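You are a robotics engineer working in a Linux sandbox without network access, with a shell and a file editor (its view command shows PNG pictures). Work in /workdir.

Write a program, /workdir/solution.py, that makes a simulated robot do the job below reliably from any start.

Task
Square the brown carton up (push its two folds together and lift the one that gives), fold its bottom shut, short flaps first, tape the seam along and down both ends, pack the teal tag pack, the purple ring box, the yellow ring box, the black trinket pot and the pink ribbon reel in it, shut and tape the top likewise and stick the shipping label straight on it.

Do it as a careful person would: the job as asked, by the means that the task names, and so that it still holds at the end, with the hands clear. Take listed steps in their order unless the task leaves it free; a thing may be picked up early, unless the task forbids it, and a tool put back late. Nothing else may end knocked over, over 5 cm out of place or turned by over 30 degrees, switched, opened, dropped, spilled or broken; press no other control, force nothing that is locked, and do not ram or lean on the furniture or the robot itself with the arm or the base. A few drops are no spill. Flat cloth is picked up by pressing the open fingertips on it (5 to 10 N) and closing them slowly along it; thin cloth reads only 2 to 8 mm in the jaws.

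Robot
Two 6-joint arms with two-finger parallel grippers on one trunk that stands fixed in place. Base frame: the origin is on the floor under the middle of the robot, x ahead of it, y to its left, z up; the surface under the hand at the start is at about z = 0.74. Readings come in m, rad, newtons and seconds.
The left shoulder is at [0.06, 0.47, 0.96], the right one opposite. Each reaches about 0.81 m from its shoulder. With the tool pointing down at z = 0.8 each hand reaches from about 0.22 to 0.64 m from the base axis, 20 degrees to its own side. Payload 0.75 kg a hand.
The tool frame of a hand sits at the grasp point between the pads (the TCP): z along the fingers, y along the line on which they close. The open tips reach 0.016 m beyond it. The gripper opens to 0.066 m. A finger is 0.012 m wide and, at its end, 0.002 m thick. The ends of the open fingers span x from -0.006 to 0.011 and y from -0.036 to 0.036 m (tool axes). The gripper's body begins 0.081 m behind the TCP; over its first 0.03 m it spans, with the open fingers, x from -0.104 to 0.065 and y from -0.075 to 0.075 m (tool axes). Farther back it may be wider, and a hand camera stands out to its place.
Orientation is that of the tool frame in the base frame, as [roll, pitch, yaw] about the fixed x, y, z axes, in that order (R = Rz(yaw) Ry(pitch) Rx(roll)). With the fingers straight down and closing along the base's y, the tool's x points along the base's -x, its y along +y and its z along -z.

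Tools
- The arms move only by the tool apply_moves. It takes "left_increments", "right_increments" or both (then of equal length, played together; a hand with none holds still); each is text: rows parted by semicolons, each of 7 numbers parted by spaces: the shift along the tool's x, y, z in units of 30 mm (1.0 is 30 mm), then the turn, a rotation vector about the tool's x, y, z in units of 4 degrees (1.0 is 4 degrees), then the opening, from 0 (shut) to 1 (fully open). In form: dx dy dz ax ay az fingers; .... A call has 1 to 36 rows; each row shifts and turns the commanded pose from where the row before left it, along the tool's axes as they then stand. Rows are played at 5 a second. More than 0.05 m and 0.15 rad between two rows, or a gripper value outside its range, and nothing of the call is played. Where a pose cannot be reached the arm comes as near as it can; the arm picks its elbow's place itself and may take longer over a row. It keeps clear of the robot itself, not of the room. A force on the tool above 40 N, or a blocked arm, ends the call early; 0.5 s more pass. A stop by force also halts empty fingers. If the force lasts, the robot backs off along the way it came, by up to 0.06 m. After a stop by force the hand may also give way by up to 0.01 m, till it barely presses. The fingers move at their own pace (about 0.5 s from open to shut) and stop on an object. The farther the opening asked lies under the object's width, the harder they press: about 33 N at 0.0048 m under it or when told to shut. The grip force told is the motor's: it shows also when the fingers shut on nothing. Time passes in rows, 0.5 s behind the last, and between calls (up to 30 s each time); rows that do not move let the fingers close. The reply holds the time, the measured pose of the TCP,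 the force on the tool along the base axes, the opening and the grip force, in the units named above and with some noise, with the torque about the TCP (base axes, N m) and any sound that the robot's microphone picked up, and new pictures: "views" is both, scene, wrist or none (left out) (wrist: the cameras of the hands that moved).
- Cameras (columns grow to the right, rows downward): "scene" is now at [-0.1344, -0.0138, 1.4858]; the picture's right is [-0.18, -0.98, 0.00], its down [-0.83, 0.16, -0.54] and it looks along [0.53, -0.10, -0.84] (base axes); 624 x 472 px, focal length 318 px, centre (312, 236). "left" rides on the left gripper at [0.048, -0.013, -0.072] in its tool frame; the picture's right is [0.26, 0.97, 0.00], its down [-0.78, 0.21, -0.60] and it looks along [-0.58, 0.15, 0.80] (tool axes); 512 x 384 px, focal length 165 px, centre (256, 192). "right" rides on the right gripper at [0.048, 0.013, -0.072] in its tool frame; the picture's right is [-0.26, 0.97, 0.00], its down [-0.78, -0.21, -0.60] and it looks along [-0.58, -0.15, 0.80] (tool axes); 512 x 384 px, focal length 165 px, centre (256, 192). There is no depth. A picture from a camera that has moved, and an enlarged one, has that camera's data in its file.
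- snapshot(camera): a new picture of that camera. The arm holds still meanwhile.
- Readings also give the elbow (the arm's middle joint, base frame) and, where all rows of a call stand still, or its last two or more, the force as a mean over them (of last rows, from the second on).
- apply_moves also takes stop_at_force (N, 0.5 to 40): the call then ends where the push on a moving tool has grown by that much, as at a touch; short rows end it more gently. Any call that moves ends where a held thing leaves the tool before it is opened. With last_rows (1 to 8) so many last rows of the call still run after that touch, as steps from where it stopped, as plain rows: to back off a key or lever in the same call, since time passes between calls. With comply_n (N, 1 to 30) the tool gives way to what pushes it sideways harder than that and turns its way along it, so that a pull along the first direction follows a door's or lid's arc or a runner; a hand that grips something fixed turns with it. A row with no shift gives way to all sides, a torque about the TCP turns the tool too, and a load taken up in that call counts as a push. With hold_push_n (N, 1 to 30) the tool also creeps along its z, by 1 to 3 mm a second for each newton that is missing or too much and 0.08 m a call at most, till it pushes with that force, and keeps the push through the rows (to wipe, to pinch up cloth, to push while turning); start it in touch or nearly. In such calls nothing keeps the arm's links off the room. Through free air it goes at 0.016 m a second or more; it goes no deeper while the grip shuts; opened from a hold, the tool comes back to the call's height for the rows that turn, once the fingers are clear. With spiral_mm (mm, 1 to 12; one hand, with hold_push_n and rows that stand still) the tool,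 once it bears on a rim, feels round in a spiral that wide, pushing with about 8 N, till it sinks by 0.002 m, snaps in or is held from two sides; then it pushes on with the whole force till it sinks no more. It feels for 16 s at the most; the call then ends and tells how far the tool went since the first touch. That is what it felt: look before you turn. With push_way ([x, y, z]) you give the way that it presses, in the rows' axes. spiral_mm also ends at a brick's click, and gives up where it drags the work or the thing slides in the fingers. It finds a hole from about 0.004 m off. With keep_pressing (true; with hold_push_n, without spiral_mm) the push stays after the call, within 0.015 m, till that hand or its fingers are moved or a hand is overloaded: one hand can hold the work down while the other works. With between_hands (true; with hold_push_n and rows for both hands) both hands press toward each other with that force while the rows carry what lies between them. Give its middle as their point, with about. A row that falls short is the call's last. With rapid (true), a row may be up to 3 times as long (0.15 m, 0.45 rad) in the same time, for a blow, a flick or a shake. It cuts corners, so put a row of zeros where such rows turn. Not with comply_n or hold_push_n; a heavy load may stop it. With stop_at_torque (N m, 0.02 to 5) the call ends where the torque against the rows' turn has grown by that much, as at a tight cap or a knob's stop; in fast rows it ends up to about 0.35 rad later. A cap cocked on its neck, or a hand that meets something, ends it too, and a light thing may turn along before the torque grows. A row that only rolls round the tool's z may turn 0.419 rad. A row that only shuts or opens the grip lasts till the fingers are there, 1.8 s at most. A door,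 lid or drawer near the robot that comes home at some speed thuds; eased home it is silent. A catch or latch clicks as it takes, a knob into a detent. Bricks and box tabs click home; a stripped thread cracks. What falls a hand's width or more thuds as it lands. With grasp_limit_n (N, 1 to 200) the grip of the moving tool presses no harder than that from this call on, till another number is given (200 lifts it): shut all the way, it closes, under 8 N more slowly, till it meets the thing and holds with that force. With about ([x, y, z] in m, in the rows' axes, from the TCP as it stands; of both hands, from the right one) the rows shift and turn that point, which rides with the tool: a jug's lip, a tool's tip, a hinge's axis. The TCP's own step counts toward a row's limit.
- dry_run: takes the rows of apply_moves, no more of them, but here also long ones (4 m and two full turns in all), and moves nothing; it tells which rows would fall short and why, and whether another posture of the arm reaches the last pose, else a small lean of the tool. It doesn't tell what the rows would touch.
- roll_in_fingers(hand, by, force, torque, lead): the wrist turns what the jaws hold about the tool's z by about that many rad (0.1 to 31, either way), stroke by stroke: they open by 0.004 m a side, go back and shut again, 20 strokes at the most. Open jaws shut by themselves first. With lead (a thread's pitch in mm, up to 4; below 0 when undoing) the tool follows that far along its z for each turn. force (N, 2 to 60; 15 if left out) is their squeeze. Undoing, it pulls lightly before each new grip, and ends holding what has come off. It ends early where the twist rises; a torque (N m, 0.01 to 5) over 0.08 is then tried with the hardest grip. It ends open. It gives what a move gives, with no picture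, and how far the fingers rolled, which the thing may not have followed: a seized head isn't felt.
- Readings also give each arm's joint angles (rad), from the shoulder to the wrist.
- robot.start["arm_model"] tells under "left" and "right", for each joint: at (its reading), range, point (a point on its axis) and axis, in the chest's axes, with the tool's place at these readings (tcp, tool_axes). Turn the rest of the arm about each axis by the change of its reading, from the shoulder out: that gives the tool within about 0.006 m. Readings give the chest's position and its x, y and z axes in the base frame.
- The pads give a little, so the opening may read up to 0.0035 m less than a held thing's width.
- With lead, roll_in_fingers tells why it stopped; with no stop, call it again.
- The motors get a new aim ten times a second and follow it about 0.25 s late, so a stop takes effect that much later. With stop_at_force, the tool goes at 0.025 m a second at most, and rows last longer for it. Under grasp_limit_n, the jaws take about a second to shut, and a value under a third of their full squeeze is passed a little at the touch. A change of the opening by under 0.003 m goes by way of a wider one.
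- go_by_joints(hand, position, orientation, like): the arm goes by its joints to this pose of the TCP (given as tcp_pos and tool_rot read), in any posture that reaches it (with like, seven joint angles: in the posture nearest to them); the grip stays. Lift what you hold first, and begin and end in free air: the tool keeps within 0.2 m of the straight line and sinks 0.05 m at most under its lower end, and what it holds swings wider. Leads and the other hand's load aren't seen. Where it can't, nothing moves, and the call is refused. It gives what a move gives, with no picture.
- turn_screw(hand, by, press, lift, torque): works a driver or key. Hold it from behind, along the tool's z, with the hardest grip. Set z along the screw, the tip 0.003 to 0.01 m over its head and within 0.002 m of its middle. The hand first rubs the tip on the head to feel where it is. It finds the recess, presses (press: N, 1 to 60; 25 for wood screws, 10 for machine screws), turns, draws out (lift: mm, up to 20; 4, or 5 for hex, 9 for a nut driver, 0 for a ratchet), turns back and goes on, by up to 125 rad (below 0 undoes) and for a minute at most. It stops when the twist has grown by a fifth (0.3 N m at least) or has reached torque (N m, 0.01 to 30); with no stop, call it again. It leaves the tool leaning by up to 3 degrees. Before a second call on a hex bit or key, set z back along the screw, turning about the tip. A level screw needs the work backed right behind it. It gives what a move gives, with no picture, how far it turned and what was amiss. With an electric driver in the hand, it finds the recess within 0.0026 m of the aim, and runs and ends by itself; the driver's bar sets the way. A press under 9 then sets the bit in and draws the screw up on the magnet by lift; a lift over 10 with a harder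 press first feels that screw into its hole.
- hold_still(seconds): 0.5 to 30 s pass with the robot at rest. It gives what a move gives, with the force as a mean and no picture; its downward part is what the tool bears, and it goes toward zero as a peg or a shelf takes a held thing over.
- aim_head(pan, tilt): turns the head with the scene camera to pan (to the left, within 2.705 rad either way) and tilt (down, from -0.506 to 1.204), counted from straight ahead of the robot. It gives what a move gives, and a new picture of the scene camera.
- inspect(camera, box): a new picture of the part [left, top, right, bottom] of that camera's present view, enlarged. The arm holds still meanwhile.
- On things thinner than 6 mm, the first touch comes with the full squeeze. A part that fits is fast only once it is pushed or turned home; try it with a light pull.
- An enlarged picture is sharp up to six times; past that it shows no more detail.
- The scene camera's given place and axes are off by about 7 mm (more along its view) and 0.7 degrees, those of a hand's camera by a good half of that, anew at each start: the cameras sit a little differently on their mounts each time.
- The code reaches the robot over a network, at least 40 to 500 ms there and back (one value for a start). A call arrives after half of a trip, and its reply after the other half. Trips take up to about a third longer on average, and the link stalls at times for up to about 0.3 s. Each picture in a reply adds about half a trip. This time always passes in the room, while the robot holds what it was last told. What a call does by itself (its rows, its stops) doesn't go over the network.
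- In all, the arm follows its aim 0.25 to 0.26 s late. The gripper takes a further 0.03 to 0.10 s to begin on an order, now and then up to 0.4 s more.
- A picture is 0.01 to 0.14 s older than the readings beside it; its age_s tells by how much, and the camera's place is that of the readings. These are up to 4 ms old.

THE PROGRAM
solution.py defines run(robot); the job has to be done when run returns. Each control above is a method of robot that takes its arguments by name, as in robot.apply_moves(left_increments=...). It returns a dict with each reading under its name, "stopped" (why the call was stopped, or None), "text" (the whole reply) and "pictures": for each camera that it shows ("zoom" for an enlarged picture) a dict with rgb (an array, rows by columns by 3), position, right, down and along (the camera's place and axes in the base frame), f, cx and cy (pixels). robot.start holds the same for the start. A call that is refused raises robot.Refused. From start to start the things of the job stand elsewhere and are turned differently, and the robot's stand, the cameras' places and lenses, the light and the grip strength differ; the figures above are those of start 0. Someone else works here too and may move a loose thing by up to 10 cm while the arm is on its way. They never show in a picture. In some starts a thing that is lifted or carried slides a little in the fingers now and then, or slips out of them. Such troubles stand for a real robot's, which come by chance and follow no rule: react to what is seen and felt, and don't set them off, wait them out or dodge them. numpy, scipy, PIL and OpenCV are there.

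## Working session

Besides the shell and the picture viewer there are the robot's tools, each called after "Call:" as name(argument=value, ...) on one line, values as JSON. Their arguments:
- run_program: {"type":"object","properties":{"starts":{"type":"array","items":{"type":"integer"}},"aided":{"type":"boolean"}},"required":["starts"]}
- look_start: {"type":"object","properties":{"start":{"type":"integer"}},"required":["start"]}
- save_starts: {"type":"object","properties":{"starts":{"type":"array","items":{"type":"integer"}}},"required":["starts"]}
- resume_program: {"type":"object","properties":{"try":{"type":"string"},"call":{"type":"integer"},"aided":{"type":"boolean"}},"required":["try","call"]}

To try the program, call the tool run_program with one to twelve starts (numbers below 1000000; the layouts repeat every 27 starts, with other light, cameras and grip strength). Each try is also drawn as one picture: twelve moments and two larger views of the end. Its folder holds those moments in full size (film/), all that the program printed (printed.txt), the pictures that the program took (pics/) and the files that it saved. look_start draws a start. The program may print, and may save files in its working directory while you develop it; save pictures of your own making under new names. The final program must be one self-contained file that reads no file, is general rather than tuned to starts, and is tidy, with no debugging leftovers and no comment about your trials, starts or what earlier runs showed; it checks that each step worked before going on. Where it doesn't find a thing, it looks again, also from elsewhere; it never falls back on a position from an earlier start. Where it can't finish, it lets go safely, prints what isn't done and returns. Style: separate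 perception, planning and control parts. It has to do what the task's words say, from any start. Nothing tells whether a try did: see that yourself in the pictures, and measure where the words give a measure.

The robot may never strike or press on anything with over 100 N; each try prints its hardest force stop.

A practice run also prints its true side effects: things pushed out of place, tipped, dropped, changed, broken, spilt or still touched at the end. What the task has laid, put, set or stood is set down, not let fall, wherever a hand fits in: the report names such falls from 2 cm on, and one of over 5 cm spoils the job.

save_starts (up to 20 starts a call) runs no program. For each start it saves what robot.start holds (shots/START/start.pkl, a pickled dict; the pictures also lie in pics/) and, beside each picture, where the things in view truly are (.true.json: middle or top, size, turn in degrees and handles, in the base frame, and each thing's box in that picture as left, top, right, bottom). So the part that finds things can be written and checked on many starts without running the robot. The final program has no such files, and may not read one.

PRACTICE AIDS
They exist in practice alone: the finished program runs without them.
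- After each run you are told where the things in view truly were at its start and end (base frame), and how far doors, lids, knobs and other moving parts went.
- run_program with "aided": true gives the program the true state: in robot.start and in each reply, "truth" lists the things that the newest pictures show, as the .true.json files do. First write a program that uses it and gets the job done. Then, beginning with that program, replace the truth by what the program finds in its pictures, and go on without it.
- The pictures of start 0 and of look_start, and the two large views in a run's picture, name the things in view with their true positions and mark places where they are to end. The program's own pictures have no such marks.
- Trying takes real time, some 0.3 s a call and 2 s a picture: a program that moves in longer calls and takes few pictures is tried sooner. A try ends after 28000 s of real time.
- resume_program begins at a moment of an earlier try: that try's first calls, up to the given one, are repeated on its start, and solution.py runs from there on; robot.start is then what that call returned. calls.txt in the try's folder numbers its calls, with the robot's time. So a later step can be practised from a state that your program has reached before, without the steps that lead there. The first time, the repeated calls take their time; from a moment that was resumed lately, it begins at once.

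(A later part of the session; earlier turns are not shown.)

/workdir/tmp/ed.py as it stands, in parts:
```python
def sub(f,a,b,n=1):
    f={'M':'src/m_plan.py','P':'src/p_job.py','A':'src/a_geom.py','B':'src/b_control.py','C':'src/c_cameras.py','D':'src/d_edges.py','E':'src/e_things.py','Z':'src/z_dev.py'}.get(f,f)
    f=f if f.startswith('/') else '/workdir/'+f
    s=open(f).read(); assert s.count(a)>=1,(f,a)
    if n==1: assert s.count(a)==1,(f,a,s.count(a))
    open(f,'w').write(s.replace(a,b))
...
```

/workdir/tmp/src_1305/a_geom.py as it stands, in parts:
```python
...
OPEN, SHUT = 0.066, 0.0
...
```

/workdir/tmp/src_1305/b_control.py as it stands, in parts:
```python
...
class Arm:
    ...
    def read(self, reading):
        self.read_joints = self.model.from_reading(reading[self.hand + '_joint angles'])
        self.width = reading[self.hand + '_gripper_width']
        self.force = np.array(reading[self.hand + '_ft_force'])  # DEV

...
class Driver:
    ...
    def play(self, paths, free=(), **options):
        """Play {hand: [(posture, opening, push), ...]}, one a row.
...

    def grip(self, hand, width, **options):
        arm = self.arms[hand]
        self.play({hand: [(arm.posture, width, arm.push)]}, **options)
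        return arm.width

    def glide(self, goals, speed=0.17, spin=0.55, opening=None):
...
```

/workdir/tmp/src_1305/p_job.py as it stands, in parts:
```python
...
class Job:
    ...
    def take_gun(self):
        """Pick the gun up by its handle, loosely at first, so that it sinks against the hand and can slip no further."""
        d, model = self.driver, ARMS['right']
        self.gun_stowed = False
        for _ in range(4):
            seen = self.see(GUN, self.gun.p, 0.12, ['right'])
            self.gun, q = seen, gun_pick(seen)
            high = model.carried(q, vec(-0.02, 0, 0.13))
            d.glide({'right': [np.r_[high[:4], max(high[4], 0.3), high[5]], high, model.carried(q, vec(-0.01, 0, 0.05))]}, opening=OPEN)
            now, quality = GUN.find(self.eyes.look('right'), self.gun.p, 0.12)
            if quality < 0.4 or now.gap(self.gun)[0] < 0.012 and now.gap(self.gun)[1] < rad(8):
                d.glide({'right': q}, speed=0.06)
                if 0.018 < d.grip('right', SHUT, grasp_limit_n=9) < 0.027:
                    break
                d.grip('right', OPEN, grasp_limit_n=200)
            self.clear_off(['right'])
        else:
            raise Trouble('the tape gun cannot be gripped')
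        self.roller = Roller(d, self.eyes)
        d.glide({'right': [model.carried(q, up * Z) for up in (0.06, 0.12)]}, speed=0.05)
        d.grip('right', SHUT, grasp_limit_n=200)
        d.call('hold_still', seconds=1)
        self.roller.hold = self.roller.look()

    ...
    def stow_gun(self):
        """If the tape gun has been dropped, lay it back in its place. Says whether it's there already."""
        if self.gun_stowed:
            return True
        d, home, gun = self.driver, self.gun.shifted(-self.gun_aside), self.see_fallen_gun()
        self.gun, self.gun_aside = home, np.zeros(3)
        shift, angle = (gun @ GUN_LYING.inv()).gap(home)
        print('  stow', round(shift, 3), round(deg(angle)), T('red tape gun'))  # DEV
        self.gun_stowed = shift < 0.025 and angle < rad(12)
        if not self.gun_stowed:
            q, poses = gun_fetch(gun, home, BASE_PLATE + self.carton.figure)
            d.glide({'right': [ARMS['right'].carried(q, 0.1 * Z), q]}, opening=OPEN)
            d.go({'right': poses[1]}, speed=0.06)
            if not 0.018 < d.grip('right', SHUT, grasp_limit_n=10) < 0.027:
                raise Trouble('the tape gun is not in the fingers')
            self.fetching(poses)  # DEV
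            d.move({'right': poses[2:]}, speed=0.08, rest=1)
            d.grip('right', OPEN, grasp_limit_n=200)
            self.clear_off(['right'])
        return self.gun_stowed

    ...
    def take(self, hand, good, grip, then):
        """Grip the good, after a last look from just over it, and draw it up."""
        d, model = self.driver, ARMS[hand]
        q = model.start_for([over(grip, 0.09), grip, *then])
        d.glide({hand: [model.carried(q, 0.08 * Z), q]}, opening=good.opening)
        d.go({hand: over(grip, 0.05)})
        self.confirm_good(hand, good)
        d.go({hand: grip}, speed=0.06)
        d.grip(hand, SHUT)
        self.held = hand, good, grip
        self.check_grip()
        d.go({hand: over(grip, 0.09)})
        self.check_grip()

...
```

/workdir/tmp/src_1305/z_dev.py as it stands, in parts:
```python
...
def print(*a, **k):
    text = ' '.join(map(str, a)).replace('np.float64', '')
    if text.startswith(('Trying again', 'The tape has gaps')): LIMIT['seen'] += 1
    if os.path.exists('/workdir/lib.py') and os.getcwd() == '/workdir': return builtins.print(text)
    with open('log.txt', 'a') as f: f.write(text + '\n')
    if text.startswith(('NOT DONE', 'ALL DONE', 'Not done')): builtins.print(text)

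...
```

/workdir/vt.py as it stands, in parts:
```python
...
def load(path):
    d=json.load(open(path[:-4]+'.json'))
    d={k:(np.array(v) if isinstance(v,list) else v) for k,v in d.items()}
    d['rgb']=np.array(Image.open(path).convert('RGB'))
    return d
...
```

```bash
cd /workdir && cat src/m_plan.py | sed -n 1,386p
```

```text
# ======================================================================================
# Planning: where the hands have to be (angles in degrees)
# ======================================================================================

SIDE = {'left': 1, 'right': -1}
TIP = 0.016  # from the TCP to the finger tips
MIRROR = {'right': vec(1, 1, 1, 1, 1, 1), 'left': vec(-1, 1, 1, -1, 1, -1)}
BASE_PLATE = Figure.block(vec(-0.3, -1, 0.5), vec(0.178, 1, 0.833))
PARKED = vec(-0.25, -0.70, 2.25, 0, 1.5, -0.25)
SURVEY = [vec(0.70, 0.30, 1.55, 0.0, 1.05, 0.15), vec(0.90, 0.35, 1.60, -0.83, 1.40, -0.05),
          vec(1.28, 0.08, 1.95, -0.80, 1.35, 0.72), vec(1.33, -0.10, 2.10, -0.90, 1.12, 2.30),
          vec(0.55, -0.22, 2.36, -0.80, 0.45, 0.90), vec(-0.07, -0.62, 2.44, 0.78, 1.10, -0.30)]


def leaning(lean, toward, roll):
    """Tool axes with the fingers leaning from straight down toward a bearing; unrolled, they close in that plane."""
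    way = heading(rad(toward))
    fingers = way * sin(lean) - Z * cos(lean)
    return tool_axes(fingers, turn(fingers, rad(roll)) @ (way * cos(lean) + Z * sin(lean)))


def tip_at(point, axes, x=0.0025, y=0.0):
    """The tool pose that puts the spot (x, y) of the finger tips at the point."""
    return Pose(point - axes @ vec(x, y, TIP), axes)


def lowest_at(point, axes, opening=SHUT):
    """The tool pose that puts the lowest edge of the finger tips at the point."""
    return Pose(point - axes @ lowest_spot(axes, opening), axes)


def lowest_spot(axes, opening=SHUT):
    corners = np.array([(x, side * (opening / 2 + 0.002), TIP) for x in (-0.006, 0.008) for side in (-1, 1)])
    heights = corners @ axes[2]
    return corners[heights < heights.min() + 0.001].mean(0)


def hand_outline(opening):
    """Points on the fingers, the rail and the two cameras, in the tool's frame."""
    fingers = [(x * (0.008 + 0.021 * t), side * (opening / 2 + thick * (0.002 + 0.024 * t)), TIP - 0.068 * t)
               for t in np.linspace(0, 1, 8) for x in (-1, 0, 1) for side in (-1, 1) for thick in (0, 1)]
    blocks = (((-0.025, 0.025), (-0.076, 0.076), (-0.1, -0.075)), ((-0.12, -0.07), (-0.021, 0.021), (-0.135, -0.093)),
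              ((0.04, 0.062), (-0.022, 0.022), (-0.097, -0.072)))
    lattices = [np.meshgrid(*(np.linspace(low, high, 2 + int((high - low) / 0.014)) for low, high in block)) for block in blocks]
    return np.concatenate([fingers, *(np.stack(lattice, -1).reshape(-1, 3) for lattice in lattices)])


def roomiest(hand, options, obstacles, opening, poses_for):
    """The first option whose poses the hand takes with room to spare, and a merit of 1; failing that, the best one and less."""
    model, outline = ARMS[hand], hand_outline(opening)

    def merit(poses):
        return min(1, model.best_ease(poses) / 0.08, obstacles.distance(np.concatenate([pose.at(outline) for pose in poses])) / 0.01)

    return max(((option, merit(poses_for(*option))) for option in options), key=lambda result: result[1])


class Places:
    """Where the work is done: clear of the board on the left, yet in reach of the left hand."""

    def __init__(self, board):
        edge = min(board.at(BOARD_HALF * (a, b, 0))[1] for a in (-1, 1) for b in (-1, 1))
        self.stretch = np.interp(edge, (-0.054, -0.005), (1.4, 0))  # how much the left hand's spots have to come toward it
        self.flat = level(0.445 - 0.006 * self.stretch, min(-0.06, edge - 0.145 + 0.003 * self.stretch), rad(-90))
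        self.slide = vec(0.445 + np.clip(edge - 0.035, -0.05, 0) - self.flat.p[0], min(0, edge - 0.205 - self.flat.p[1]), 0)  # gives the left hand room to lean over
        self.closing = {stance: level(x, min(-0.10, edge - 0.097), 0) for stance, x in (('upended', 0.365), ('on end', 0.375), ('upright', 0.385))}
        self.shearing = self.closing['upended'].shifted(0.045 * X)
        self.relays = [level(x, min(-0.02, edge - 0.05), 0) for x in (0.32, 0.39)]
        self.spare = [level(*board.at(x, y, 0)[:2], 0, TABLE + BOARD_HEIGHT) for x in (-0.06, 0, 0.06) for y in (-0.085, -0.03, 0.03, 0.085)]
        self.spare += [level(x, 2 * board.p[1] - edge + 0.05, 0) for x in (0.38, 0.48)]
        self.packing = level(0.365, self.relays[0].p[1] - 0.237, 0)

    def is_laid_out(self, sheet):
        """Whether the lying carton has its middle and its right fold at the work place."""
        return all(np.linalg.norm(sheet.at(x * X) - self.flat.at(x * X)) < reach for x, reach in ((0, 0.02), (0.26, 0.025)))

    def gun_shift(self, gun):
        """How far the tape gun has to be moved to let the right hand work at the right fold."""
        fold = self.flat.at(0.3, -0.015, 0)
        return next((-aside * Y for aside in (0, 0.03) if np.linalg.norm(gun.p - aside * Y - fold) > 0.105), -0.05 * Y)


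# ---- The lying carton. `sheet` is its place: x toward the right fold, y toward the top flaps. ----

def drag_spot(x):
    """A spot on the upper face."""
    return vec(x, 0, np.interp(x, (-0.1, -0.06, 0.11), (0.0072, 0.0085, 0.012)))


def drag_pose(sheet, hand, x, lean, up=0.0):
    return lowest_at(sheet.at(drag_spot(x)) + up * Z, leaning(lean, -60 * SIDE[hand], -90 * (hand == 'left')))


def drag_holds(start, goal, obstacles):
    """For each hand that can drag the carton from the start to the goal, where and with what lean it does."""
    holds = {}
    for hand, spots, leans in (('left', (-0.06, -0.08, -0.095), (28, 36, 44, 22)), ('right', (0.11,), (15, 25, 35))):
        hold, merit = roomiest(hand, itertools.product(spots, leans), obstacles, SHUT,
                               lambda x, lean: [drag_pose(sheet, hand, x, lean, up) for sheet in (start, goal) for up in (0.12, 0)])
        if merit > 0.65:
            holds[hand] = hold
    return holds


WALL_PINS = [(-0.025, 0.008, 48), (-0.035, 0.008, 48), (-0.095, 0.004, 36), (-0.095, -0.003, 30)]  # x, y and lean


def wall_pin(sheet, x, y, lean, up=0.0):
    """The left hand on the upper left wall."""
    return sheet @ lowest_at(drag_spot(x) + vec(0, y, up), leaning(lean, 25, -90), 0.04)


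def flap_scoop(sheet, radius, angle=0, up=0.0, x=0.015):
    """The right hand's lower finger under the upper left flap, on an arc about its crease."""
    return sheet @ tip_at(vec(x, -0.045 - radius * cos(angle), 0.006 + radius * sin(angle) + up), leaning(45, 102, 0), y=-OPEN / 2)


def flap_pin(sheet, y, up):
    """The left hand on the lower flap, under the bent one."""
    return sheet @ lowest_at(vec(-0.04, y, 0.003 + up), leaning(40, 60, -90))


def fold_scoop(sheet, radius, angle=0, up=0.0, lean=None):
    """The right hand's lower finger under the right fold, on an arc about the crease that it hinges on."""
    axes = leaning(min(55, 32 + angle / 2) if lean is None else lean, 180, 0)
    return sheet @ tip_at(vec(0.11 + radius * cos(angle), -0.04, 0.003 + radius * sin(angle) + up), axes, y=-OPEN / 2)


def left_fold_push(sheet, shear, gap=0.0, up=0.0):
    """The left hand's shut fingers against the left fold, leaning away as the wall comes up."""
    share = np.interp(shear, (30, 60), (0, 1))
    return sheet @ lowest_at(vec(-0.112 - gap, -0.015, 0.002 + up), turn(X, rad(12 - 10 * share)) @ leaning(14 + 21 * share, 0, -90))


def right_fold_push(sheet, shear, gap=0.0):
    """The right hand's fingers against the right fold, reaching a little below it."""
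    axes = leaning(max(0, 10 - shear / 6), 180, 90)
    fold = vec(0.113 + 2 * HALF_WIDTH * cos(shear) + gap, -0.015, 0.005 + 2 * HALF_WIDTH * sin(shear))
    return sheet @ Pose(fold - axes @ vec(0.0144, 0, -0.002), axes)


def tipped(carton, tilt):
    """The mouth of the lying carton when it's tilted up about its far edge."""
    return carton.mouth.turned(carton.place.R[:, 0], -rad(tilt), carton.place.at(0, 0.12, 0))


def raising(carton, place):
    """The mouth's frames on the way from lying to hanging 0.03 m over the place."""
    frames, start = [], carton.walls.p
    for share in np.linspace(0.2, 1, 5):
        mouth = tipped(carton, 15 + 75 * share).turned(Z, wrap(place.yaw - carton.walls.yaw) * math.sin(1.2 * share) / math.sin(1.2))
        middle = start + (place.p - start) * vec(share, share ** 3, 0) - 0.02 * math.sin(math.pi * share) * Y
        frames.append(mouth.shifted((middle - mouth.at(-MOUTH.p)) * (1, 1, 0) + min(0.03, 0.05 * share) * Z))
    return frames


# ---- The standing carton. `mouth` is its frame amid the upper creases. ----

def flap_grip(carton, hand, splay, lean=None):
    """The hand pinching its side's long flap, which is splayed outward; the fingers lean as much or as given."""
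    side = SIDE[hand]
    slant, along = (0, 0) if hand == 'right' else (0, -0.04) if carton.stance == 'upright' else (12, -0.02)
    flap, back = (vec(0, side * sin(angle), cos(angle)) for angle in (splay, splay if lean is None else lean))
    crease = side * (HALF_WIDTH * heading(rad(carton.shear)) + CARD / 2 * Y) + along * X
    return carton.mouth @ Pose(crease + 0.046 * flap, tool_axes(X * sin(slant) - back * cos(slant), np.cross(back, X)))


def short_flap_push(mouth, hand, angle, face, lean, out=0.0, up=0.0):
    """Shut finger tips on the near (left hand) or the far short flap; face is 1 for its outside, -1 for its inside."""
    end = -SIDE[hand]
    past = np.interp(angle, (20, 60, 90), (0.017, 0.003, 0.001)) if face > 0 else 0  # so that the finger's side meets the flap's middle
    spot = vec(end * (0.111 + out - 0.055 * sin(angle) + face * 0.005 * cos(angle)), end * past,
               up + 0.055 * cos(angle) + face * 0.005 * sin(angle))
    return mouth @ tip_at(spot, tool_axes(vec(0, end * sin(lean), -cos(lean)), -end * X), x=0.001)


def long_flap_push(mouth, hand, angle, out=0.0, up=0.0):
    """Open finger tips on the outside of the hand's long flap."""
    side = SIDE[hand]
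    spot = vec(0, side * (0.0755 + out - 0.058 * sin(angle) + 0.004 * cos(angle)), up + 0.058 * cos(angle) + 0.004 * sin(angle))
    return mouth @ tip_at(spot, leaning(np.interp(angle, (55, 90), (70, 52)), -90 * side, -90), x=0.004)


def wedge(mouth, up):
    """The right hand between the edges of the short flaps, in the half that the left flap doesn't cover."""
    return mouth @ tip_at(vec(0, -0.035, up), leaning(10, 90, 90))


def straddle(mouth, up):
    """The left hand with a finger on each long flap, near the robot's end."""
    return mouth @ lowest_at(vec(-0.075, 0, 0.005 + up), leaning(45, -45, -90), OPEN)


def top_pin(mouth, up):
    """The left hand on the left flap, beside the tape."""
    return mouth @ lowest_at(vec(0.05, 0.045, 0.004 + up), leaning(58, -90, -90), OPEN)


def far_end_view(mouth):
    """The right hand behind the carton, its camera facing the far end."""
    return mouth @ Pose((0.17, -0.05, 0.035), leaning(20, 45, 180))


def clasp(middle, hand, pitch, gap=0.0, lean=60):
    """Open finger tips on a long wall, turned about the line through both hands."""
    side = SIDE[hand]
    return middle @ tip_at(side * (0.0785 + gap) * Y, leaning(lean, -90 * side, -90), x=0.008).turned(Y, rad(pitch), 0 * Z)


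# ---- The tape gun ----

GUN_WEIGHT, GUN_CENTRE = 5.0, vec(-0.125, 0.045, 0)
GUN_CREEP = 0.007  # how far it slides forward in the fingers between being lifted and laid down


def gun_pick(gun):
    """The right arm's posture for gripping the lying gun's handle, with the big camera over the handle's end."""
    model = ARMS['right']
    options = []
    for slope, askew in itertools.product(range(52, 72), (0, 2, -2)):
        grip = Pose((-0.188, 0.033, 0.003), turn(Z, rad(askew)) @ tool_axes(vec(cos(slope), 0, -sin(slope)), -Y))
        options += [(min(model.margin(q), 0.5) - 0.002 * slope - 0.08 * abs(askew) + 0.05 * (q[4] > 0), q)
                    for q in model.postures(gun @ GUN_LYING @ grip) if model.margin(q) > 0]
    if not options:
        raise Trouble('the tape gun is out of reach')
    return max(options, key=lambda option: option[0])[1]


def gun_fetch(gun, home, obstacles):
    """How the right hand takes the fallen gun by the handle's end, lets it hang and lays it on its plate at home.

    The gun pivots in the fingers meanwhile. Returns the first posture and the poses, of which the second is the grip.
    """
    model, end = ARMS['right'], HANDLE_MIDDLE - 0.015 * X
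    across, obstacles = unit(gun.R[:, 1] * (1, 1, 0)), obstacles + GUN_WHOLE.placed(gun)
    spot = np.maximum(gun.at(end), (-1, -1, TABLE + 0.022))
    out = (gun.at(end * Y) - model.shoulder) * (1, 1, 0)
    top = vec(*(model.shoulder + unit(out) * np.clip(np.linalg.norm(out), 0.3, 0.48))[:2], TABLE + 0.3)

    def laying(goal, slope, side):
        point = goal.turned(goal.R[:, 1], rad(slope), goal.at(0.005, 0, -0.029)).at(end) - min(0.07, 0.002 * slope) * goal.R[:, 0]
        return Pose(point, turn(goal.R[:, 1], -rad(min(35, slope))) @ tool_axes(-Z, side * goal.R[:, 1]))

    options = []
    for side, lean in itertools.product((1, -1), range(-50, 51, 10)):
        hanging = Pose(top, tool_axes(-Z, side * across))
        grip = Pose(spot, turn(across, rad(lean)) @ hanging.R)
        points = grip.at(hand_outline(OPEN))
        room = min(obstacles.distance(points), points[:, 2].min() - TABLE + 0.005)
        rise = [Pose(spot + (top - spot) * (1 - cos(a), 1 - cos(a), sin(a)), grip.toward(hanging, a / 90).R) for a in (15, 30, 50, 70, 90)]
        for askew, about in itertools.product((0, 25, -25), (-math.pi, math.pi)) if room > 0.003 else []:
            goal = home.turned(Z, rad(askew)) @ GUN_LYING
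            yaw, ready = about + wrap(bearing(goal.R[:, 1]) - bearing(across) - about), laying(goal, 95, side).shifted(0.03 * Z)
            swing = [Pose(top + (vec(min(0.52, ready.p[0]), ready.p[1], top[2]) - top) * share, turn(Z, yaw * share) @ hanging.R)
                     for share in np.linspace(0.125, 1, 8)]
            poses = [grip.backed(0.08), grip, *rise, *swing, ready, *(laying(goal, slope, side) for slope in (95, 80, 65, 50, 35, 20, 8, 0))]
            if model.reaches(poses):
                postures = model.chain(poses)
                bend = min(0.3, *(abs(q[4]) for q in postures))
                options.append((min(room, 0.01) + 0.05 * bend - 0.0001 * (abs(lean) + 3 * abs(askew) + 5 * abs(yaw)), postures[0], poses))
    if not options:
        raise Trouble('the tape gun lies out of reach')
    return max(options, key=lambda option: option[0])[1:]


def gun_pose(mouth, x, z, lean):
    """The gun over the seam with its roller at (x, z), its handle leaning from upright toward the robot."""
    forward, axis = vec(sin(lean), 0, -cos(lean)), -Y
    return mouth @ Pose((x, 0, z), np.column_stack([forward, np.cross(axis, forward), axis]))


def gun_ready(mouth):
    """Where the gun waits, over and to the right of the carton."""
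    return gun_pose(mouth, 0.08, 0.06, 20).shifted(-0.17 * Y)


# A strip's course, as (x, z, lean): the roller presses at each spot on a face, and goes round the corners in the air.
UP_FAR_END = [(0.1245, z, 3) for z in (-0.048, -0.03, -0.012)]
ROUND_FAR_CORNER = [(0.129, -0.006, 10), (0.128, 0.024, 17), (0.101, 0.023, 17)]
ALONG_SEAM = [(x, 0.0155, np.interp(x, (-0.105, -0.02, 0.04, 0.1), (50, 32, 21, 16)))
              for x in (0.102, 0.064, 0.026, -0.012, -0.05, -0.076, -0.1)]
ROUND_NEAR_CORNER = [(-0.11, 0.022, 51), (-0.134, 0.016, 54), (-0.13, -0.011, 56)]
DOWN_NEAR_END = [(-0.1245, z, 56) for z in (-0.012, -0.03, -0.048)]


def gun_room(mouth):
    """The room (rad) that the right arm's joints have at the far end, where it has to reach farthest."""
    return ARMS['right'].best_ease([gun_pose(mouth, *spot) @ GUN_HELD.inv() for spot in UP_FAR_END + ROUND_FAR_CORNER])


# ---- The goods ----

# In the carton: x, y, and the tilt toward the end wall that keeps the gripper's body inside.
SLOTS = {'teal tag pack': (0.0, 0.027, 0), 'purple ring box': (-0.058, 0.038, 9), 'yellow ring box': (-0.054, -0.041, 6),
         'black trinket pot': (0.058, 0.038, 9), 'pink ribbon reel': (0.042, -0.042, 4)}


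def nip(frame, good, lean):
    """The hand on a good, leaning toward the frame's y, with the big camera on the upper side."""
    height = max(good.height - 0.016, 0.008 + 0.008 * sin(abs(lean)))
    return frame @ tip_at(height * Z, leaning(abs(lean), math.copysign(90, lean), -90), x=0.001)


def over(grip, distance):
    """Where the hand comes from for a grip: from straight above, or along its fingers if they lean much."""
    return grip.backed(distance) if grip.R[2, 2] > -cos(20) else grip.shifted(distance * Z)


def transfer(grip, way):
    """The left hand's poses from over its grip to the end of a way down."""
    return [over(grip, 0.09).toward(way[0], share) for share in np.linspace(0, 1, 8)] + way[1:]


def best_pick(hand, good, frame, ways, obstacles, least_room=0.003):
    """The roomiest grip on the good from which the hand can go on by one of {lean: poses}: (grip, poses), or None."""
    model, outline, options = ARMS[hand], hand_outline(good.opening), []
    for lean, way in ways.items():
        for angle in good.turns if model.reaches(way) else []:
            grip = nip(frame.turned(Z, rad(angle)), good, lean)
            poses = [over(grip, distance) for distance in (0.09, 0.06, 0.04, 0.02, 0)]
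            points = np.concatenate([pose.at(outline) for pose in poses])
            room = min(obstacles.distance(points), points[:, 2].min() - TABLE + 0.005) if model.reaches(poses) else 0
            if room > least_room and (hand == 'right' or model.reaches(poses + transfer(grip, way))):
                options.append((min(room, 0.014) - 0.0001 * abs(lean) - 0.002 * grip.gap(way[-1])[1], grip, way))
    return max(options, key=lambda option: option[0])[1:] if options else None


def good_pin(frame, good, up=0.0):
    """The left hand's finger tips side by side on the good's top."""
    return lowest_at(frame.p + (good.height + up) * Z, leaning(17, -90, -90), 0.016)


def slide_goal(good, frame, ways, obstacles, floor):
    """The nearest place that the good can be slid to, for the left hand to take it from there, or None."""
    outline = hand_outline(0.016)
    for distance, toward in itertools.product((0.02, 0.035, 0.05, 0.07, 0.085), range(0, 360, 10)):
        way = heading(rad(toward))
        course = [frame.shifted(share * distance * way) for share in (0, 0.5, 1)]
        pins = [good_pin(place, good, up) for place in course for up in (0.06, 0)]
        body = np.concatenate([good.body.placed(place).lines[:, 0] for place in course[1:]])
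        if (max(map(floor, body)) == floor(frame.p) == floor(course[-1].p + 0.03 * way)
                and obstacles.distance(np.concatenate([body, *(pin.at(outline) for pin in pins)])) > 0.006
                and ARMS['left'].reaches(pins) and best_pick('left', good, course[-1], ways, obstacles, 0.007)):
            return course[-1]
    return None


def ways_down(good, spot, obstacles):
    """For each lean with which the left hand has room to set the good on the spot, its poses on the way down."""
    if obstacles.distance(good.body.placed(spot).lines[:, 0]) < 0.015:
        return {}
    ways = {lean: [over(nip(spot, good, lean), distance) for distance in (0.09, 0.02, 0)] for lean in (-17, -25, -38, -50)}
    return {lean: way for lean, way in ways.items() if obstacles.distance(way[-1].at(hand_outline(OPEN))) > 0.003}


def way_into(carton, good, lean):
    """The right hand's poses from over the carton down to the good's slot in it."""
    x, y, tilt = SLOTS[good.name]
    slot = carton.place @ Pose((x, y, 0.011 + 0.025 * sin(tilt)), turn(Y, -np.sign(x) * rad(tilt)))
    rise = carton.place.R @ vec(-0.2 * np.sign(x), -0.08 * np.sign(y), 1)
    return [nip(slot, good, lean).shifted(up * rise) for up in (0.18, 0.06, 0.03, 0)]


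# ---- The label. Its frame is amid its face, with x along it; it bends at each third of its length. ----

LABEL_SPOT = Pose((0, 0.028, CARD))  # from the mouth
LABEL_BITE = 0.013


def label_nip(label, back=0.0, up=0.0, tilt=20):
    """The left hand's fingers over and under the label's near edge, coming from the left."""
    axes = leaning(90 - tilt, 0, 0)
    return label @ tip_at(vec(LABEL_BITE - LABEL_LENGTH / 2 - back, 0, up), turn(axes[:, 1], -rad(38)) @ axes, x=0.001)


def label_held(label, droop, tilt=20, up=0.0):
    """The left hand holding the label so that its far edge is in place and its free part slopes down to that."""
    free, held = 2 * LABEL_LENGTH / 3, LABEL_LENGTH / 3 - LABEL_BITE
    return label_nip(label, free * (cos(droop) - 1) + held * (cos(tilt) - 1), free * sin(droop) + held * sin(tilt) + up, tilt)


def label_press(label, x, up=0.0):
    """The right hand's finger tips side by side across the label."""
    return label @ lowest_at(vec(x, 0, up), leaning(12, 0, -90))
```

```bash
cd /workdir && ls shots | tr '\n' ' '; python3 - <<'E'
import json,glob
for s in range(27):
    fs=glob.glob(f'shots/{s}/pics/*scene*.true.json')+glob.glob(f'shots/{s}/*scene*.true.json')
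    if not fs: print(s,'none'); continue
    t=json.load(open(fs[0]))
    if s==0: print(json.dumps(t)[:1500])
    items=t if isinstance(t,list) else t.get('things',t)
    print(s,[i.get('name') for i in items] if s<2 else '')
E
```

```text
0 1 10 11 12 13 14 15 16 17 18 19 2 20 21 22 23 24 25 26 3 4 5 6 7 8 9 {"time_s": 0.0, "things": [{"name": "brown carton", "centre": [0.386, -0.152, 0.742], "size": [0.22, 0.091, 0.004], "yaw": -96.0, "tilt": 0, "foot_top_z": [0.74, 0.743]}, {"name": "teal tag pack", "centre": [0.49, 0.112, 0.76], "size": [0.075, 0.045, 0.024], "yaw": -90.0, "tilt": 0, "foot_top_z": [0.748, 0.772], "box": [221, 187, 249, 207]}, {"name": "brown carton inside", "top": [0.346, -0.148, 0.818], "size": [0.208, 0.138], "yaw": -96.0}, {"name": "purple ring box", "centre": [0.319, 0.162, 0.768], "size": [0.051, 0.051, 0.04], "yaw": -90.0, "tilt": 0, "foot_top_z": [0.748, 0.788], "box": [206, 235, 229, 260]}, {"name": "yellow ring box", "centre": [0.319, 0.062, 0.768], "size": [0.051, 0.051, 0.04], "yaw": -90.0, "tilt": 0, "foot_top_z": [0.748, 0.788], "box": [245, 229, 267, 255]}, {"name": "black trinket pot", "centre": [0.406, 0.162, 0.771], "size": [0.049, 0.049, 0.046], "yaw": -90.0, "tilt": 0, "foot_top_z": [0.748, 0.794], "box": [205, 208, 227, 232]}, {"name": "pink ribbon reel", "centre": [0.406, 0.062, 0.761], "size": [0.052, 0.052, 0.026], "yaw": -90.0, "tilt": 0, "foot_top_z": [0.748, 0.774], "box": [244, 207, 264, 228]}, {"name": "shipping label", "centre": [0.627, 0.111, 0.815], "size": [0.076, 0.114, 0.0], "yaw": -84.0, "tilt": 0, "foot_top_z": [0.814, 0.816], "box": [217, 149, 245, 166]}, {"name": "black work board", "centre": [0.404, 0.112, 0.744], "size": [0.2, 0.25, 0.008], "yaw": -90.0, "tilt": 0, "foot_top_z": [0.74, 0.748], "box": [200, 186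, 277, 269]
0 ['brown carton', 'teal tag pack', 'brown carton inside', 'purple ring box', 'yellow ring box', 'black trinket pot', 'pink ribbon reel', 'shipping label', 'black work board', 'brown carton left wall', 'brown carton back wall', 'brown carton front bottom flap', 'brown carton left bottom flap', 'brown carton back bottom flap', 'brown carton front top flap', 'brown carton left top flap']
1 ['brown carton', 'teal tag pack', 'brown carton inside', 'purple ring box', 'yellow ring box', 'black trinket pot', 'pink ribbon reel', 'shipping label', 'brown carton left bottom flap', 'brown carton front bottom flap', 'brown carton left wall', 'brown carton left top flap', 'black work board', 'brown carton front top flap', 'brown carton back bottom flap', 'brown carton back wall']
2 
3 
4 
5 
6 
7 
8 
9 
10 
11 
12 
13 
14 
15 
16 
17 
18 
19 
20 
21 
22 
23 
24 
25 
26 
```

```bash
cd /workdir && cat src/z_dev.py; grep -n "ASTRAY" -B6 -A8 runs/090_start27/log.txt | cut -c1-420 | head -40
```

```text
# ---- development helpers (not part of the final program) ----
import pickle, base64, time, re
KEYS = set()
np.set_printoptions(precision=4, suppress=True, linewidth=200)
TRUTH = {}; LAST = {}; DEV = dict(n=0, step=0, k=0, pics=True)
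def T(name): return TRUTH.get(name)
def angs():
    return ' '.join('%s=%d' % (''.join(w[0] for w in t['name'].split()[2:]), round(t['now'])) for t in TRUTH.values() if 'now' in t and (abs(t['now']) >= 2 or 'wall' in t['name']))
class Counting:
    def __init__(self, robot):
        self._r = robot; self.start = robot.start; self.Refused = robot.Refused
        self.note(robot.start)
    def note(self, r):
        if r.get('truth') is not None:
            TRUTH.clear(); TRUTH.update({t['name']: t for t in r['truth']}); LAST.update(TRUTH)
    def __getattr__(self, name):
        f = getattr(self._r, name)
        def g(**k):
            DEV['n'] += 1
            r = f(**k); self.note(r)
            for l in r.get('text', '').split('\n'):
                if l.startswith('heard') and l.replace('rip', '').strip('heard:, '): print('  #%d %s' % (DEV['n'], l))
                key = re.sub(r'[-\d.]+', '', l)[:28]
                if key not in KEYS: KEYS.add(key); print('  TEXT #%d %s' % (DEV['n'], l[:300]))
            return r
        return g
def plain(x):
    if isinstance(x, Picture): return ('OBJ', 'Picture', plain({**vars(x), 'rgb': np.zeros(x.rgb.shape[:2] + (0,))}))
    if isinstance(x, (Pose, Carton, Places, Calibration, Roller)): return ('OBJ', type(x).__name__, plain(part(x, 'driver', 'eyes', 'arm')))
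    if isinstance(x, dict): return {k: plain(v) for k, v in x.items()}
    if isinstance(x, (list, tuple)): return type(x)(plain(v) for v in x)
    return x
def unplain(x):
    if isinstance(x, tuple) and len(x) == 3 and isinstance(x[0], str) and x[0] == 'OBJ':
        o = object.__new__(globals()[x[1]]); vars(o).update(unplain(x[2])); return o
    if isinstance(x, tuple) and len(x) == 3 and isinstance(x[0], str) and x[0] == 'Pose': return Pose(x[1], x[2])
    if isinstance(x, dict): return {k: unplain(v) for k, v in x.items()}
    if isinstance(x, (list, tuple)): return type(x)(unplain(v) for v in x)
    return x
def part(o, *skip): return {k: v for k, v in vars(o).items() if k not in skip}
class Halt(Exception): pass
LIMIT = dict(troubles=99, seen=0)
def mark(self, tag=''):
    d = self.driver
    if not tag and LIMIT['seen'] >= LIMIT['troubles']: raise Halt()
    st = dict(dev=DEV, job=part(self, 'driver', 'eyes'), eyes=part(self.eyes, 'driver'), arms={h: part(a, 'model') for h, a in d.arms.items()},
              reading={k: v for k, v in d.reading.items() if k != 'pictures'})
    pickle.dump(plain(st), open('ck_%04d%s.pkl' % (DEV['n'], tag), 'wb'))
    print('== step %d call %d t %.0f %s' % (DEV['step'], DEV['n'], d.reading['time'], tag))
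def restore(job, st):
    st = unplain(st); DEV.update(st['dev'])
    for k, v in st['job'].items(): setattr(job, k, v)
    if job.label is not None and job.label.p[2] < 0.8: job.label = job.label.shifted(FEEDER_HEIGHT * Z)
    vars(job.eyes).update(st['eyes']); job.driver.reading = st['reading']
    if job.roller: job.roller.driver, job.roller.eyes, job.roller.arm = job.driver, job.eyes, job.driver.right
    for h, a in st['arms'].items(): vars(job.driver.arms[h]).update(a)
    return st
def begin(robot):
    c = Counting(robot)
    if RESUME is None: JOB[:] = [Job(c)]; return JOB[0]
    st = pickle.loads(base64.b64decode(RESUME)); c.start = st['reading']; c.note(st['reading'])
    job = Job(c); restore(job, st); JOB[:] = [job]; return job
def carry_on(job, last=99, troubles=2):
    LIMIT['troubles'] = troubles if not os.path.exists('/workdir/lib.py') or os.getcwd() != '/workdir' else 99
    try: carry_on_(job, last)
    except Halt: print('NOT DONE: halted in step', DEV['step']); job.mark('end')
def carry_on_(job, last):
    steps = job.steps()
    while DEV['step'] < min(last + 1, len(steps)):
        name, step, rounds = steps[DEV['step']]
        if not job.persist(step, rounds): print('NOT DONE', name); break
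        DEV['step'] += 1
    else: print('ALL DONE')
    job.mark('end')
    if DEV['step'] == len(steps): job.withdraw()
def show(self, tag, hands=HANDS):
    d = self.driver
    print('  [%s]' % tag, ' | '.join('%s e%s F%s w%.1f' % (h[0], ((d.arms[h].pose.p - d.arms[h].aim.p) * 1000).round(0), d.arms[h].force.round(0), d.arms[h].width * 1000) for h in hands), angs())
def told(self, c, q):
    err = ''
    for n, k in (('brown carton', 0), ('brown carton back wall', 1)):
        if T(n):
            s = 1 - 2 * k; p = c.walls.at(s * HALF_WIDTH * heading(rad(c.shear)) + s * CARD / 2 * Y)
            err = 'err %s' % ((p - T(n)['centre']) * 1000).round(0); break
    print('  SEE %s %.3f %.3f %.0f sh%.0f fl %s q%.2f |' % (c.stance, c.x, c.y, deg(c.yaw), c.shear, np.round(c.values[4:]).astype(int), q), err, angs())
def told_roll(self, gun, force, seen):
    d = self.driver; M = Pose(gun.p, turn(Z, bearing(gun.R[:, 2]) + math.pi / 2)); G = d.right.pose @ seen; g = truegun(G); h = seen.inv()
    mm = lambda v: (np.asarray(v) * 1000).round().astype(int)
    lean = lambda F: deg(math.atan2(*(M.R.T @ F.R[:, 0])[[0, 2]] * (1, -1)))
    print('   roll %s l%.0f f%s e%s' % (mm(JOB[0].carton.mouth.local(gun.p))[::2], lean(gun), (M.R.T @ force)[::2].round(1), mm(M.local(G.p))), g and 'true%s l%.0f' % (mm(M.local(g.p)), lean(g)),
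          'give%s trim%s a%.0f q%.2f w%.1f' % (mm(M.R.T @ d.right.pose.R @ self.give), mm(self.trim), deg(math.atan2(-h.R[2, 2], h.R[0, 2])), self.quality, d.right.width * 1000), d.heard[7:])
def note_tape(picture, name, rgb, blue, aside, taped):
    if not DEV['pics']: return
    keep(picture, 't%04d' % DEV['n']); cv2.imwrite('t%04d_%s.png' % (DEV['n'], name[:4].strip()), cv2.resize(rgb.clip(0, 255).astype(np.uint8), None, fx=3, fy=3)[..., ::-1])
    row = taped.mean(1) > 0.5
    print('  tape', name, (blue[aside < 0.011].mean(0) - np.median(blue[aside > 0.042]))[::8 if name == 'seam' else 3].round(2), 'across', np.flatnonzero(row)[[0, -1]] * 2 - 60 if row.any() else None)
def snap(self, tag):
    if not DEV['pics']: return
    self.show(tag)
    for cam in HANDS: keep(self.eyes.look(cam), 'l%04d_%s' % (DEV['n'], cam))
    keep(self.eyes.zoom(self.carton.mouth.p, 0.13), 'l%04d_scene' % DEV['n']); print('  ', T('shipping label'), 'L', self.driver.left.pose.p)
    pickle.dump(plain({h: a.pose for h, a in self.driver.arms.items()}), open('l%04d.pkl' % DEV['n'], 'wb'))
Job.snap = snap
Job.fetching = lambda self, poses: None
Job.mark, Job.show, Job.told, Roller.told_roll = mark, show, told, told_roll
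JOB = []
def note(m, text='', quiet=False):
    if DEV['pics']:
        DEV['k'] += 1; cv2.imwrite('v%04d_%d.jpg' % (DEV['n'], DEV['k']), overlay(m, text=text)[..., ::-1])
        if not quiet: keep(m.picture, 'p%04d' % DEV['n'])
def note_thing(t, F, q, s):
    o = T(t.name) or T('red ' + t.name); c = F.at(GUN_LYING.at(-0.142, 0.051, 0)) if t is GUN else F.p
    print('  %s %s %.0f q%.2f c%.2f' % (t.name.split()[0], F.p.round(3), deg(F.yaw), q, s), 'err %s' % ((c - o['centre'])[:2] * 1000).round() if o else '')
def keep(pic, name):
    pickle.dump((cv2.imencode('.png', pic.rgb)[1], pic.pose.p, pic.pose.R, pic.f, pic.centre, pic.gains), open('%s.pic' % name, 'wb')); return pic
def loadpic(path):
    rgb, p, R, *rest = pickle.load(open(path, 'rb')); return Picture(rgb if rgb.ndim == 3 else cv2.imdecode(rgb, 1), Pose(p, R), *rest)
def truegun(guess):
    """true gun frame (origin roller centre) from truth"""
    t = T('red tape gun')
    if t is None: return None
    c = np.array(t['centre']); h = np.array(t['handles'][0])
    def res(w):
        R = Rotation.from_rotvec(w).as_matrix() @ guess.R
        return [*((R @ vec(-0.093, -0.018, 0) - (h - c)) / 0.0005), (deg(math.acos(np.clip(R[2, 2], -1, 1))) - t['tilt']) / 0.3,
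                deg(wrap(bearing(R[:, 0]) - rad(t['yaw']))) * math.hypot(R[0, 0], R[1, 0]) / 0.3, *(w * 2)]
    s = optimize.least_squares(res, np.zeros(3) + 1e-3)
    R = Rotation.from_rotvec(s.x).as_matrix() @ guess.R
    return Pose(c - R @ vec(-0.142, 0.051, 0), R)
def chk(hand, poses, q=None):
    A = ARMS[hand]; out = []
    for P in poses:
        q = A.solve(P, q)
        out.append(None if q is None else (np.degrees(q).round(0), round(A.margin(q), 2)))
    return out
def overlay(m, name=None, text=''):
    im = m.picture.rgb.copy()
    un = ~m.edges.known[0]; im[un] = im[un] * vec(.7, .7, 1)
    pts, tg, w = m.view(m.values); px = m.picture.pixels(pts)
    for p, k in zip(px, w):
        if k > 0 and abs(p).max() < 5000: cv2.circle(im, (int(p[0]), int(p[1])), 1, (0, 255, 0), -1)
    cv2.putText(im, '%.2f %.0f %s' % (m.quality, m.score, text), (5, im.shape[0] - 8), 0, 0.7, (255, 255, 255), 2)
    if name: cv2.imwrite(name, im[..., ::-1])
    return im
import builtins, os
def print(*a, **k):
    text = ' '.join(map(str, a)).replace('np.float64', '')
    if text.startswith(('Trying again', 'The tape has gaps')): LIMIT['seen'] += 1
    if os.path.exists('/workdir/lib.py') and os.getcwd() == '/workdir': return builtins.print(text)
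    with open('log.txt', 'a') as f: f.write(text + '\n')
    if text.startswith(('NOT DONE', 'ALL DONE', 'Not done')): builtins.print(text)

def trace(*names, rows=4):
    """log the truth every few rows of the contact moves in these Job methods"""
    def wrap_method(name):
        f = getattr(Job, name)
        def g(self, *a, **k):
            d = self.driver; play, call = d.play, d.call
            def play2(paths, free=(), **o):
                if free: return play(paths, free, **o)
                def call2(n, **kk):
                    r = call(n, **kk); c = T('brown carton') or T('brown carton back wall') or {}
                    self.show('%s #%d' % (name[:6], DEV['n']), list(paths)); print('       ', c.get('centre'), c.get('yaw'), c.get('tilt')); return r
                d.MAX_ROWS, d.call = rows, call2
                try: return play(paths, free, **o)
                finally: del d.MAX_ROWS, d.call
            d.play = play2
            try: return f(self, *a, **k)
            finally: del d.play
        setattr(Job, name, g)
    for name in names: wrap_method(name)
40-  tape [ 0.539 -0.539  0.74 ] -0 q0.57 c0.40 err [ 4. -3.]
41-  tape [ 0.416 -0.533  0.74 ] 48 q0.13 c0.13 err [-101.  -21.]
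42-== step 2 call 37 t 31 
43-  SEE lying 0.387 -0.153 -97 sh3 fl [0 0 0 0] q0.66 | err [ 1. -1. -0.] bw=178
44-  TEXT #46 stops so far: 1, the hardest at 41 N
45-  TEXT #46 stopped in row 3 (right hand): the force on the tool passed its limit at 41 N (the readings are from after the stop); the commanded pose is now the measured one
46:  ASTRAY #46 range(0, 9) {'left': (array([-0.94,  1.08,  0.86, -0.08,  0.72,  0.15]), array([-1.02,  1.03,  0.94, -0.01,  0.66,  0.05]), array([ 0.406, -0.093,  0.769]), array([ 3.7, -4.8,  1.3])), 'right': (array([0.46, 0.54, 1.89, 0.3 , 0.51, 0.74]), array([0.5 , 0.4 , 2.14, 0.36, 0.41, 0.7 ]), array([ 0.383, -0.261,  0.772]), array([4.6, 2.2, 2.6]))} [] ['persist1682', 'square_up1820', 'drag1853', 'move426']
47-Trying again, as a move ended early: stopped in row 3 (right hand): the force on the tool passed its limit at 41 N (the readings are from after the stop); the commanded pose is now the measured one.
48-== step 2 call 49 t 68 
49-  SEE lying 0.387 -0.159 -96 sh4 fl [0 0 0 0] q0.63 | err [ 1. -0. -0.] bw=178
50-  short [array([ 7.,  3., -1.]), array([ 7.,  3., -0.])]
51-  short [array([ 1.,  1., -0.]), array([-1.,  1., -1.])]
52-  short [array([1., 1., 0.]), array([-1.,  1., -1.])]
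53-  [dragged] l e[ 2. -3.  3.] F[ 4. -8.  9.] w0.1 | r e[ 2. -1.  2.] F[ 3.  0. 11.] w0.2 lw=2 bw=178
54-  touch {'left': (2.9), 'right': (2.3)} {'left': (-0.06, 28), 'right': (0.11, 15)}
```

```bash
cd /workdir && sed -n 38,48p runs/090_start27/calls.txt | cut -c1-900; sed -n 1,30p runs/090_start27/log.txt | cut -c1-200; grep -l "force on the tool passed" runs/0[78]*/log.txt runs/090*/log.txt
```

```text
38 39.6 s inspect
39 40.3 s inspect
40 44.1 s inspect
41 52.1 s apply_moves
42 52.4 s inspect
43 54.2 s apply_moves
44 55.3 s apply_moves
45 56.6 s apply_moves
46 57.9 s apply_moves
47 59.0 s apply_moves
48 60.1 s apply_moves
== step 0 call 0 t 0 
  TEXT #1 time: 1.2
  TEXT #1 left_tcp_pos: [0.3362, 0.1089, 0.9753]
  TEXT #1 left_tool_rot: [3.124, -0.012, 3.14]
  TEXT #1 left_ft_force: [0.4, -0.2, -0.8]
  TEXT #1 left_moment: [-0.03, -0.02, -0.02]
  TEXT #1 left_gripper_width: 0.0662
  TEXT #1 left_grasp_force: 0.2
  TEXT #1 left_joint angles: [0.918, 0.363, 0.0, 1.356, 0.0, 1.443, 0.915]
  TEXT #1 left_elbow: [0.161, 0.3388, 1.2199]
  TEXT #1 right_tcp_pos: [0.3687, -0.1955, 0.99]
  TEXT #1 right_tool_rot: [-3.127, -0.014, -3.138]
  TEXT #1 right_ft_force: [2.2, 2.3, 0.3]
  TEXT #1 right_moment: [-0.04, 0.03, -0.06]
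  TEXT #1 right_gripper_width: 0.0659
  TEXT #1 right_grasp_force: 0.0
  TEXT #1 right_joint angles: [0.726, 0.213, 0.0, 1.531, 0.0, 1.419, 0.723]
  TEXT #1 right_elbow: [0.1543, -0.3891, 1.2423]
  TEXT #1 chest position: [0.0, -0.0001, 0.9598]
  TEXT #1 chest axes: [[1.0, 0.0, 0.0], [0.0, 1.0, 0.0], [0.0, 0.0, 1.0]]
  TEXT #1 head pan, tilt: [-0.12, 0.881]
  TEXT #2 left joints allow a turn about the tool's z of: [3.142, -2.793]
  TEXT #2 right joints allow a turn about the tool's z of: [2.793, -3.142]
  TEXT #3 left_mean force: [2.33, -2.26, -1.01]
  TEXT #3 right_mean force: [0.49, 0.71, 1.8]
  TEXT #4 taken
  TEXT #27 5.97 times; it has an f, cx and cy of its own
calibration 1685 [155 138  86 148 138 164 139 144  52 133  77 156  97  28  30] 0.0007 0.9
== step 1 call 29 t 31 
  teal [0.494 0.111 0.748] -0 q0.63 c0.40 err [ 4. -1.]
runs/072_start3/log.txt
runs/080_start3/log.txt
runs/080_start5/log.txt
runs/082_start0/log.txt
runs/082_start12/log.txt
runs/082_start3/log.txt
runs/086_start14/log.txt
runs/090_start27/log.txt
```

```bash
cd /workdir && cp -r src tmp/src_1330 && python3 - <<'E'
import sys; sys.path.insert(0,'tmp'); from ed import *
sub('B','''    def grip(self, hand, width, **options):
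        arm = self.arms[hand]
        self.play({hand: [(arm.posture, width, arm.push)]}, **options)
        return arm.width
''','''    def grip(self, hand, width, force=200):
        """Open or shut the fingers, squeezing no harder than the force from now on. Returns how wide they stand."""
        arm = self.arms[hand]
        self.play({hand: [(arm.posture, width, arm.push)]}, grasp_limit_n=force)
        return arm.width
''')
s=open('src/p_job.py').read()
s=s.replace(", grasp_limit_n=200","").replace("grasp_limit_n=9","force=9").replace("grasp_limit_n=10","force=14")
s=s.replace("        d.grip(hand, SHUT)\n","        d.grip(hand, SHUT, force=GENTLE_GRIP)\n")
open('src/p_job.py','w').write(s)
sub('M','''# In the carton: x, y, and the tilt''','''GENTLE_GRIP = 12  # N; the goods crack under the full squeeze

# In the carton: x, y, and the tilt''')
E
grep -n "grip(" src/p_job.py | grep "d\.\|driver" | cut -c1-150; grep -n "stow\|gun down\|tape \[" runs/090_start49/log.txt | cut -c1-330 | tail -30
```

```text
77:                        self.driver.grip(hand, min(OPEN, max(0.035, arm.width + 0.012)))
359:        self.driver.move(both(lambda hand: [flap_grip(stage, hand, -getattr(stage, hand)).shifted(up * Z) for stage in stages]), **options)
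464:            d.grip('right', 0.02)
500:            d.grip('right', 0.02)
521:                if 0.018 < d.grip('right', SHUT, force=9) < 0.027:
523:                d.grip('right', OPEN)
529:        d.grip('right', SHUT)
552:        d.grip('right', 0.05)
568:            if not 0.018 < d.grip('right', SHUT, force=14) < 0.027:
572:            d.grip('right', OPEN)
761:            d.grip('left', 0.016)
808:        d.grip(hand, SHUT, force=GENTLE_GRIP)
833:        self.driver.grip(hand, opening)
39:  tape [ 0.567 -0.488  0.74 ] 3 q0.58 c0.40 err [-0.  5.]
40:  tape [ 0.424 -0.487  0.74 ] 36 q0.15 c0.14 err [-132.  -13.]
99:  tape [ 0.567 -0.487  0.74 ] 3 q0.59 c0.41 
100:  tape [ 0.462 -0.511  0.74 ] -26 q0.15 c0.13 
101:  tape [ 0.57  -0.487  0.74 ] 4 q0.57 c0.45 err [3. 5.]
134:  [gun down] r e[2. 1. 1.] F[-3.  1.  0.] w22.1 bw=92 lw=88
244:  tape [ 0.575 -0.484  0.74 ] 1 q0.60 c0.41 
245:  tape [ 0.468 -0.483  0.74 ] 5 q0.14 c0.13 
246:  tape [ 0.578 -0.484  0.74 ] 3 q0.56 c0.42 err [4. 6.]
321:  stow 0.037 8 {'name': 'red tape gun', 'centre': [0.52, -0.534, 0.769], 'size': [0.307, 0.125, 0.058], 'yaw': 10.0, 'tilt': 0, 'foot_top_z': [0.74, 0.798], 'handles': [[0.431, -0.567, 0.769]]}
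322:  ASTRAY #726 range(36, 72) {'right': (array([-0.13,  0.33,  2.12,  0.03,  0.59, -0.18]), array([-0.1 ,  0.31,  1.49,  0.1 ,  0.76, -0.18]), array([ 0.609, -0.51 ,  0.994]), array([-4.5, -0.6,  0.1]))} [] ['carry_on_2670', 'persist1682', 'stow_gun2210', 'move426']
```

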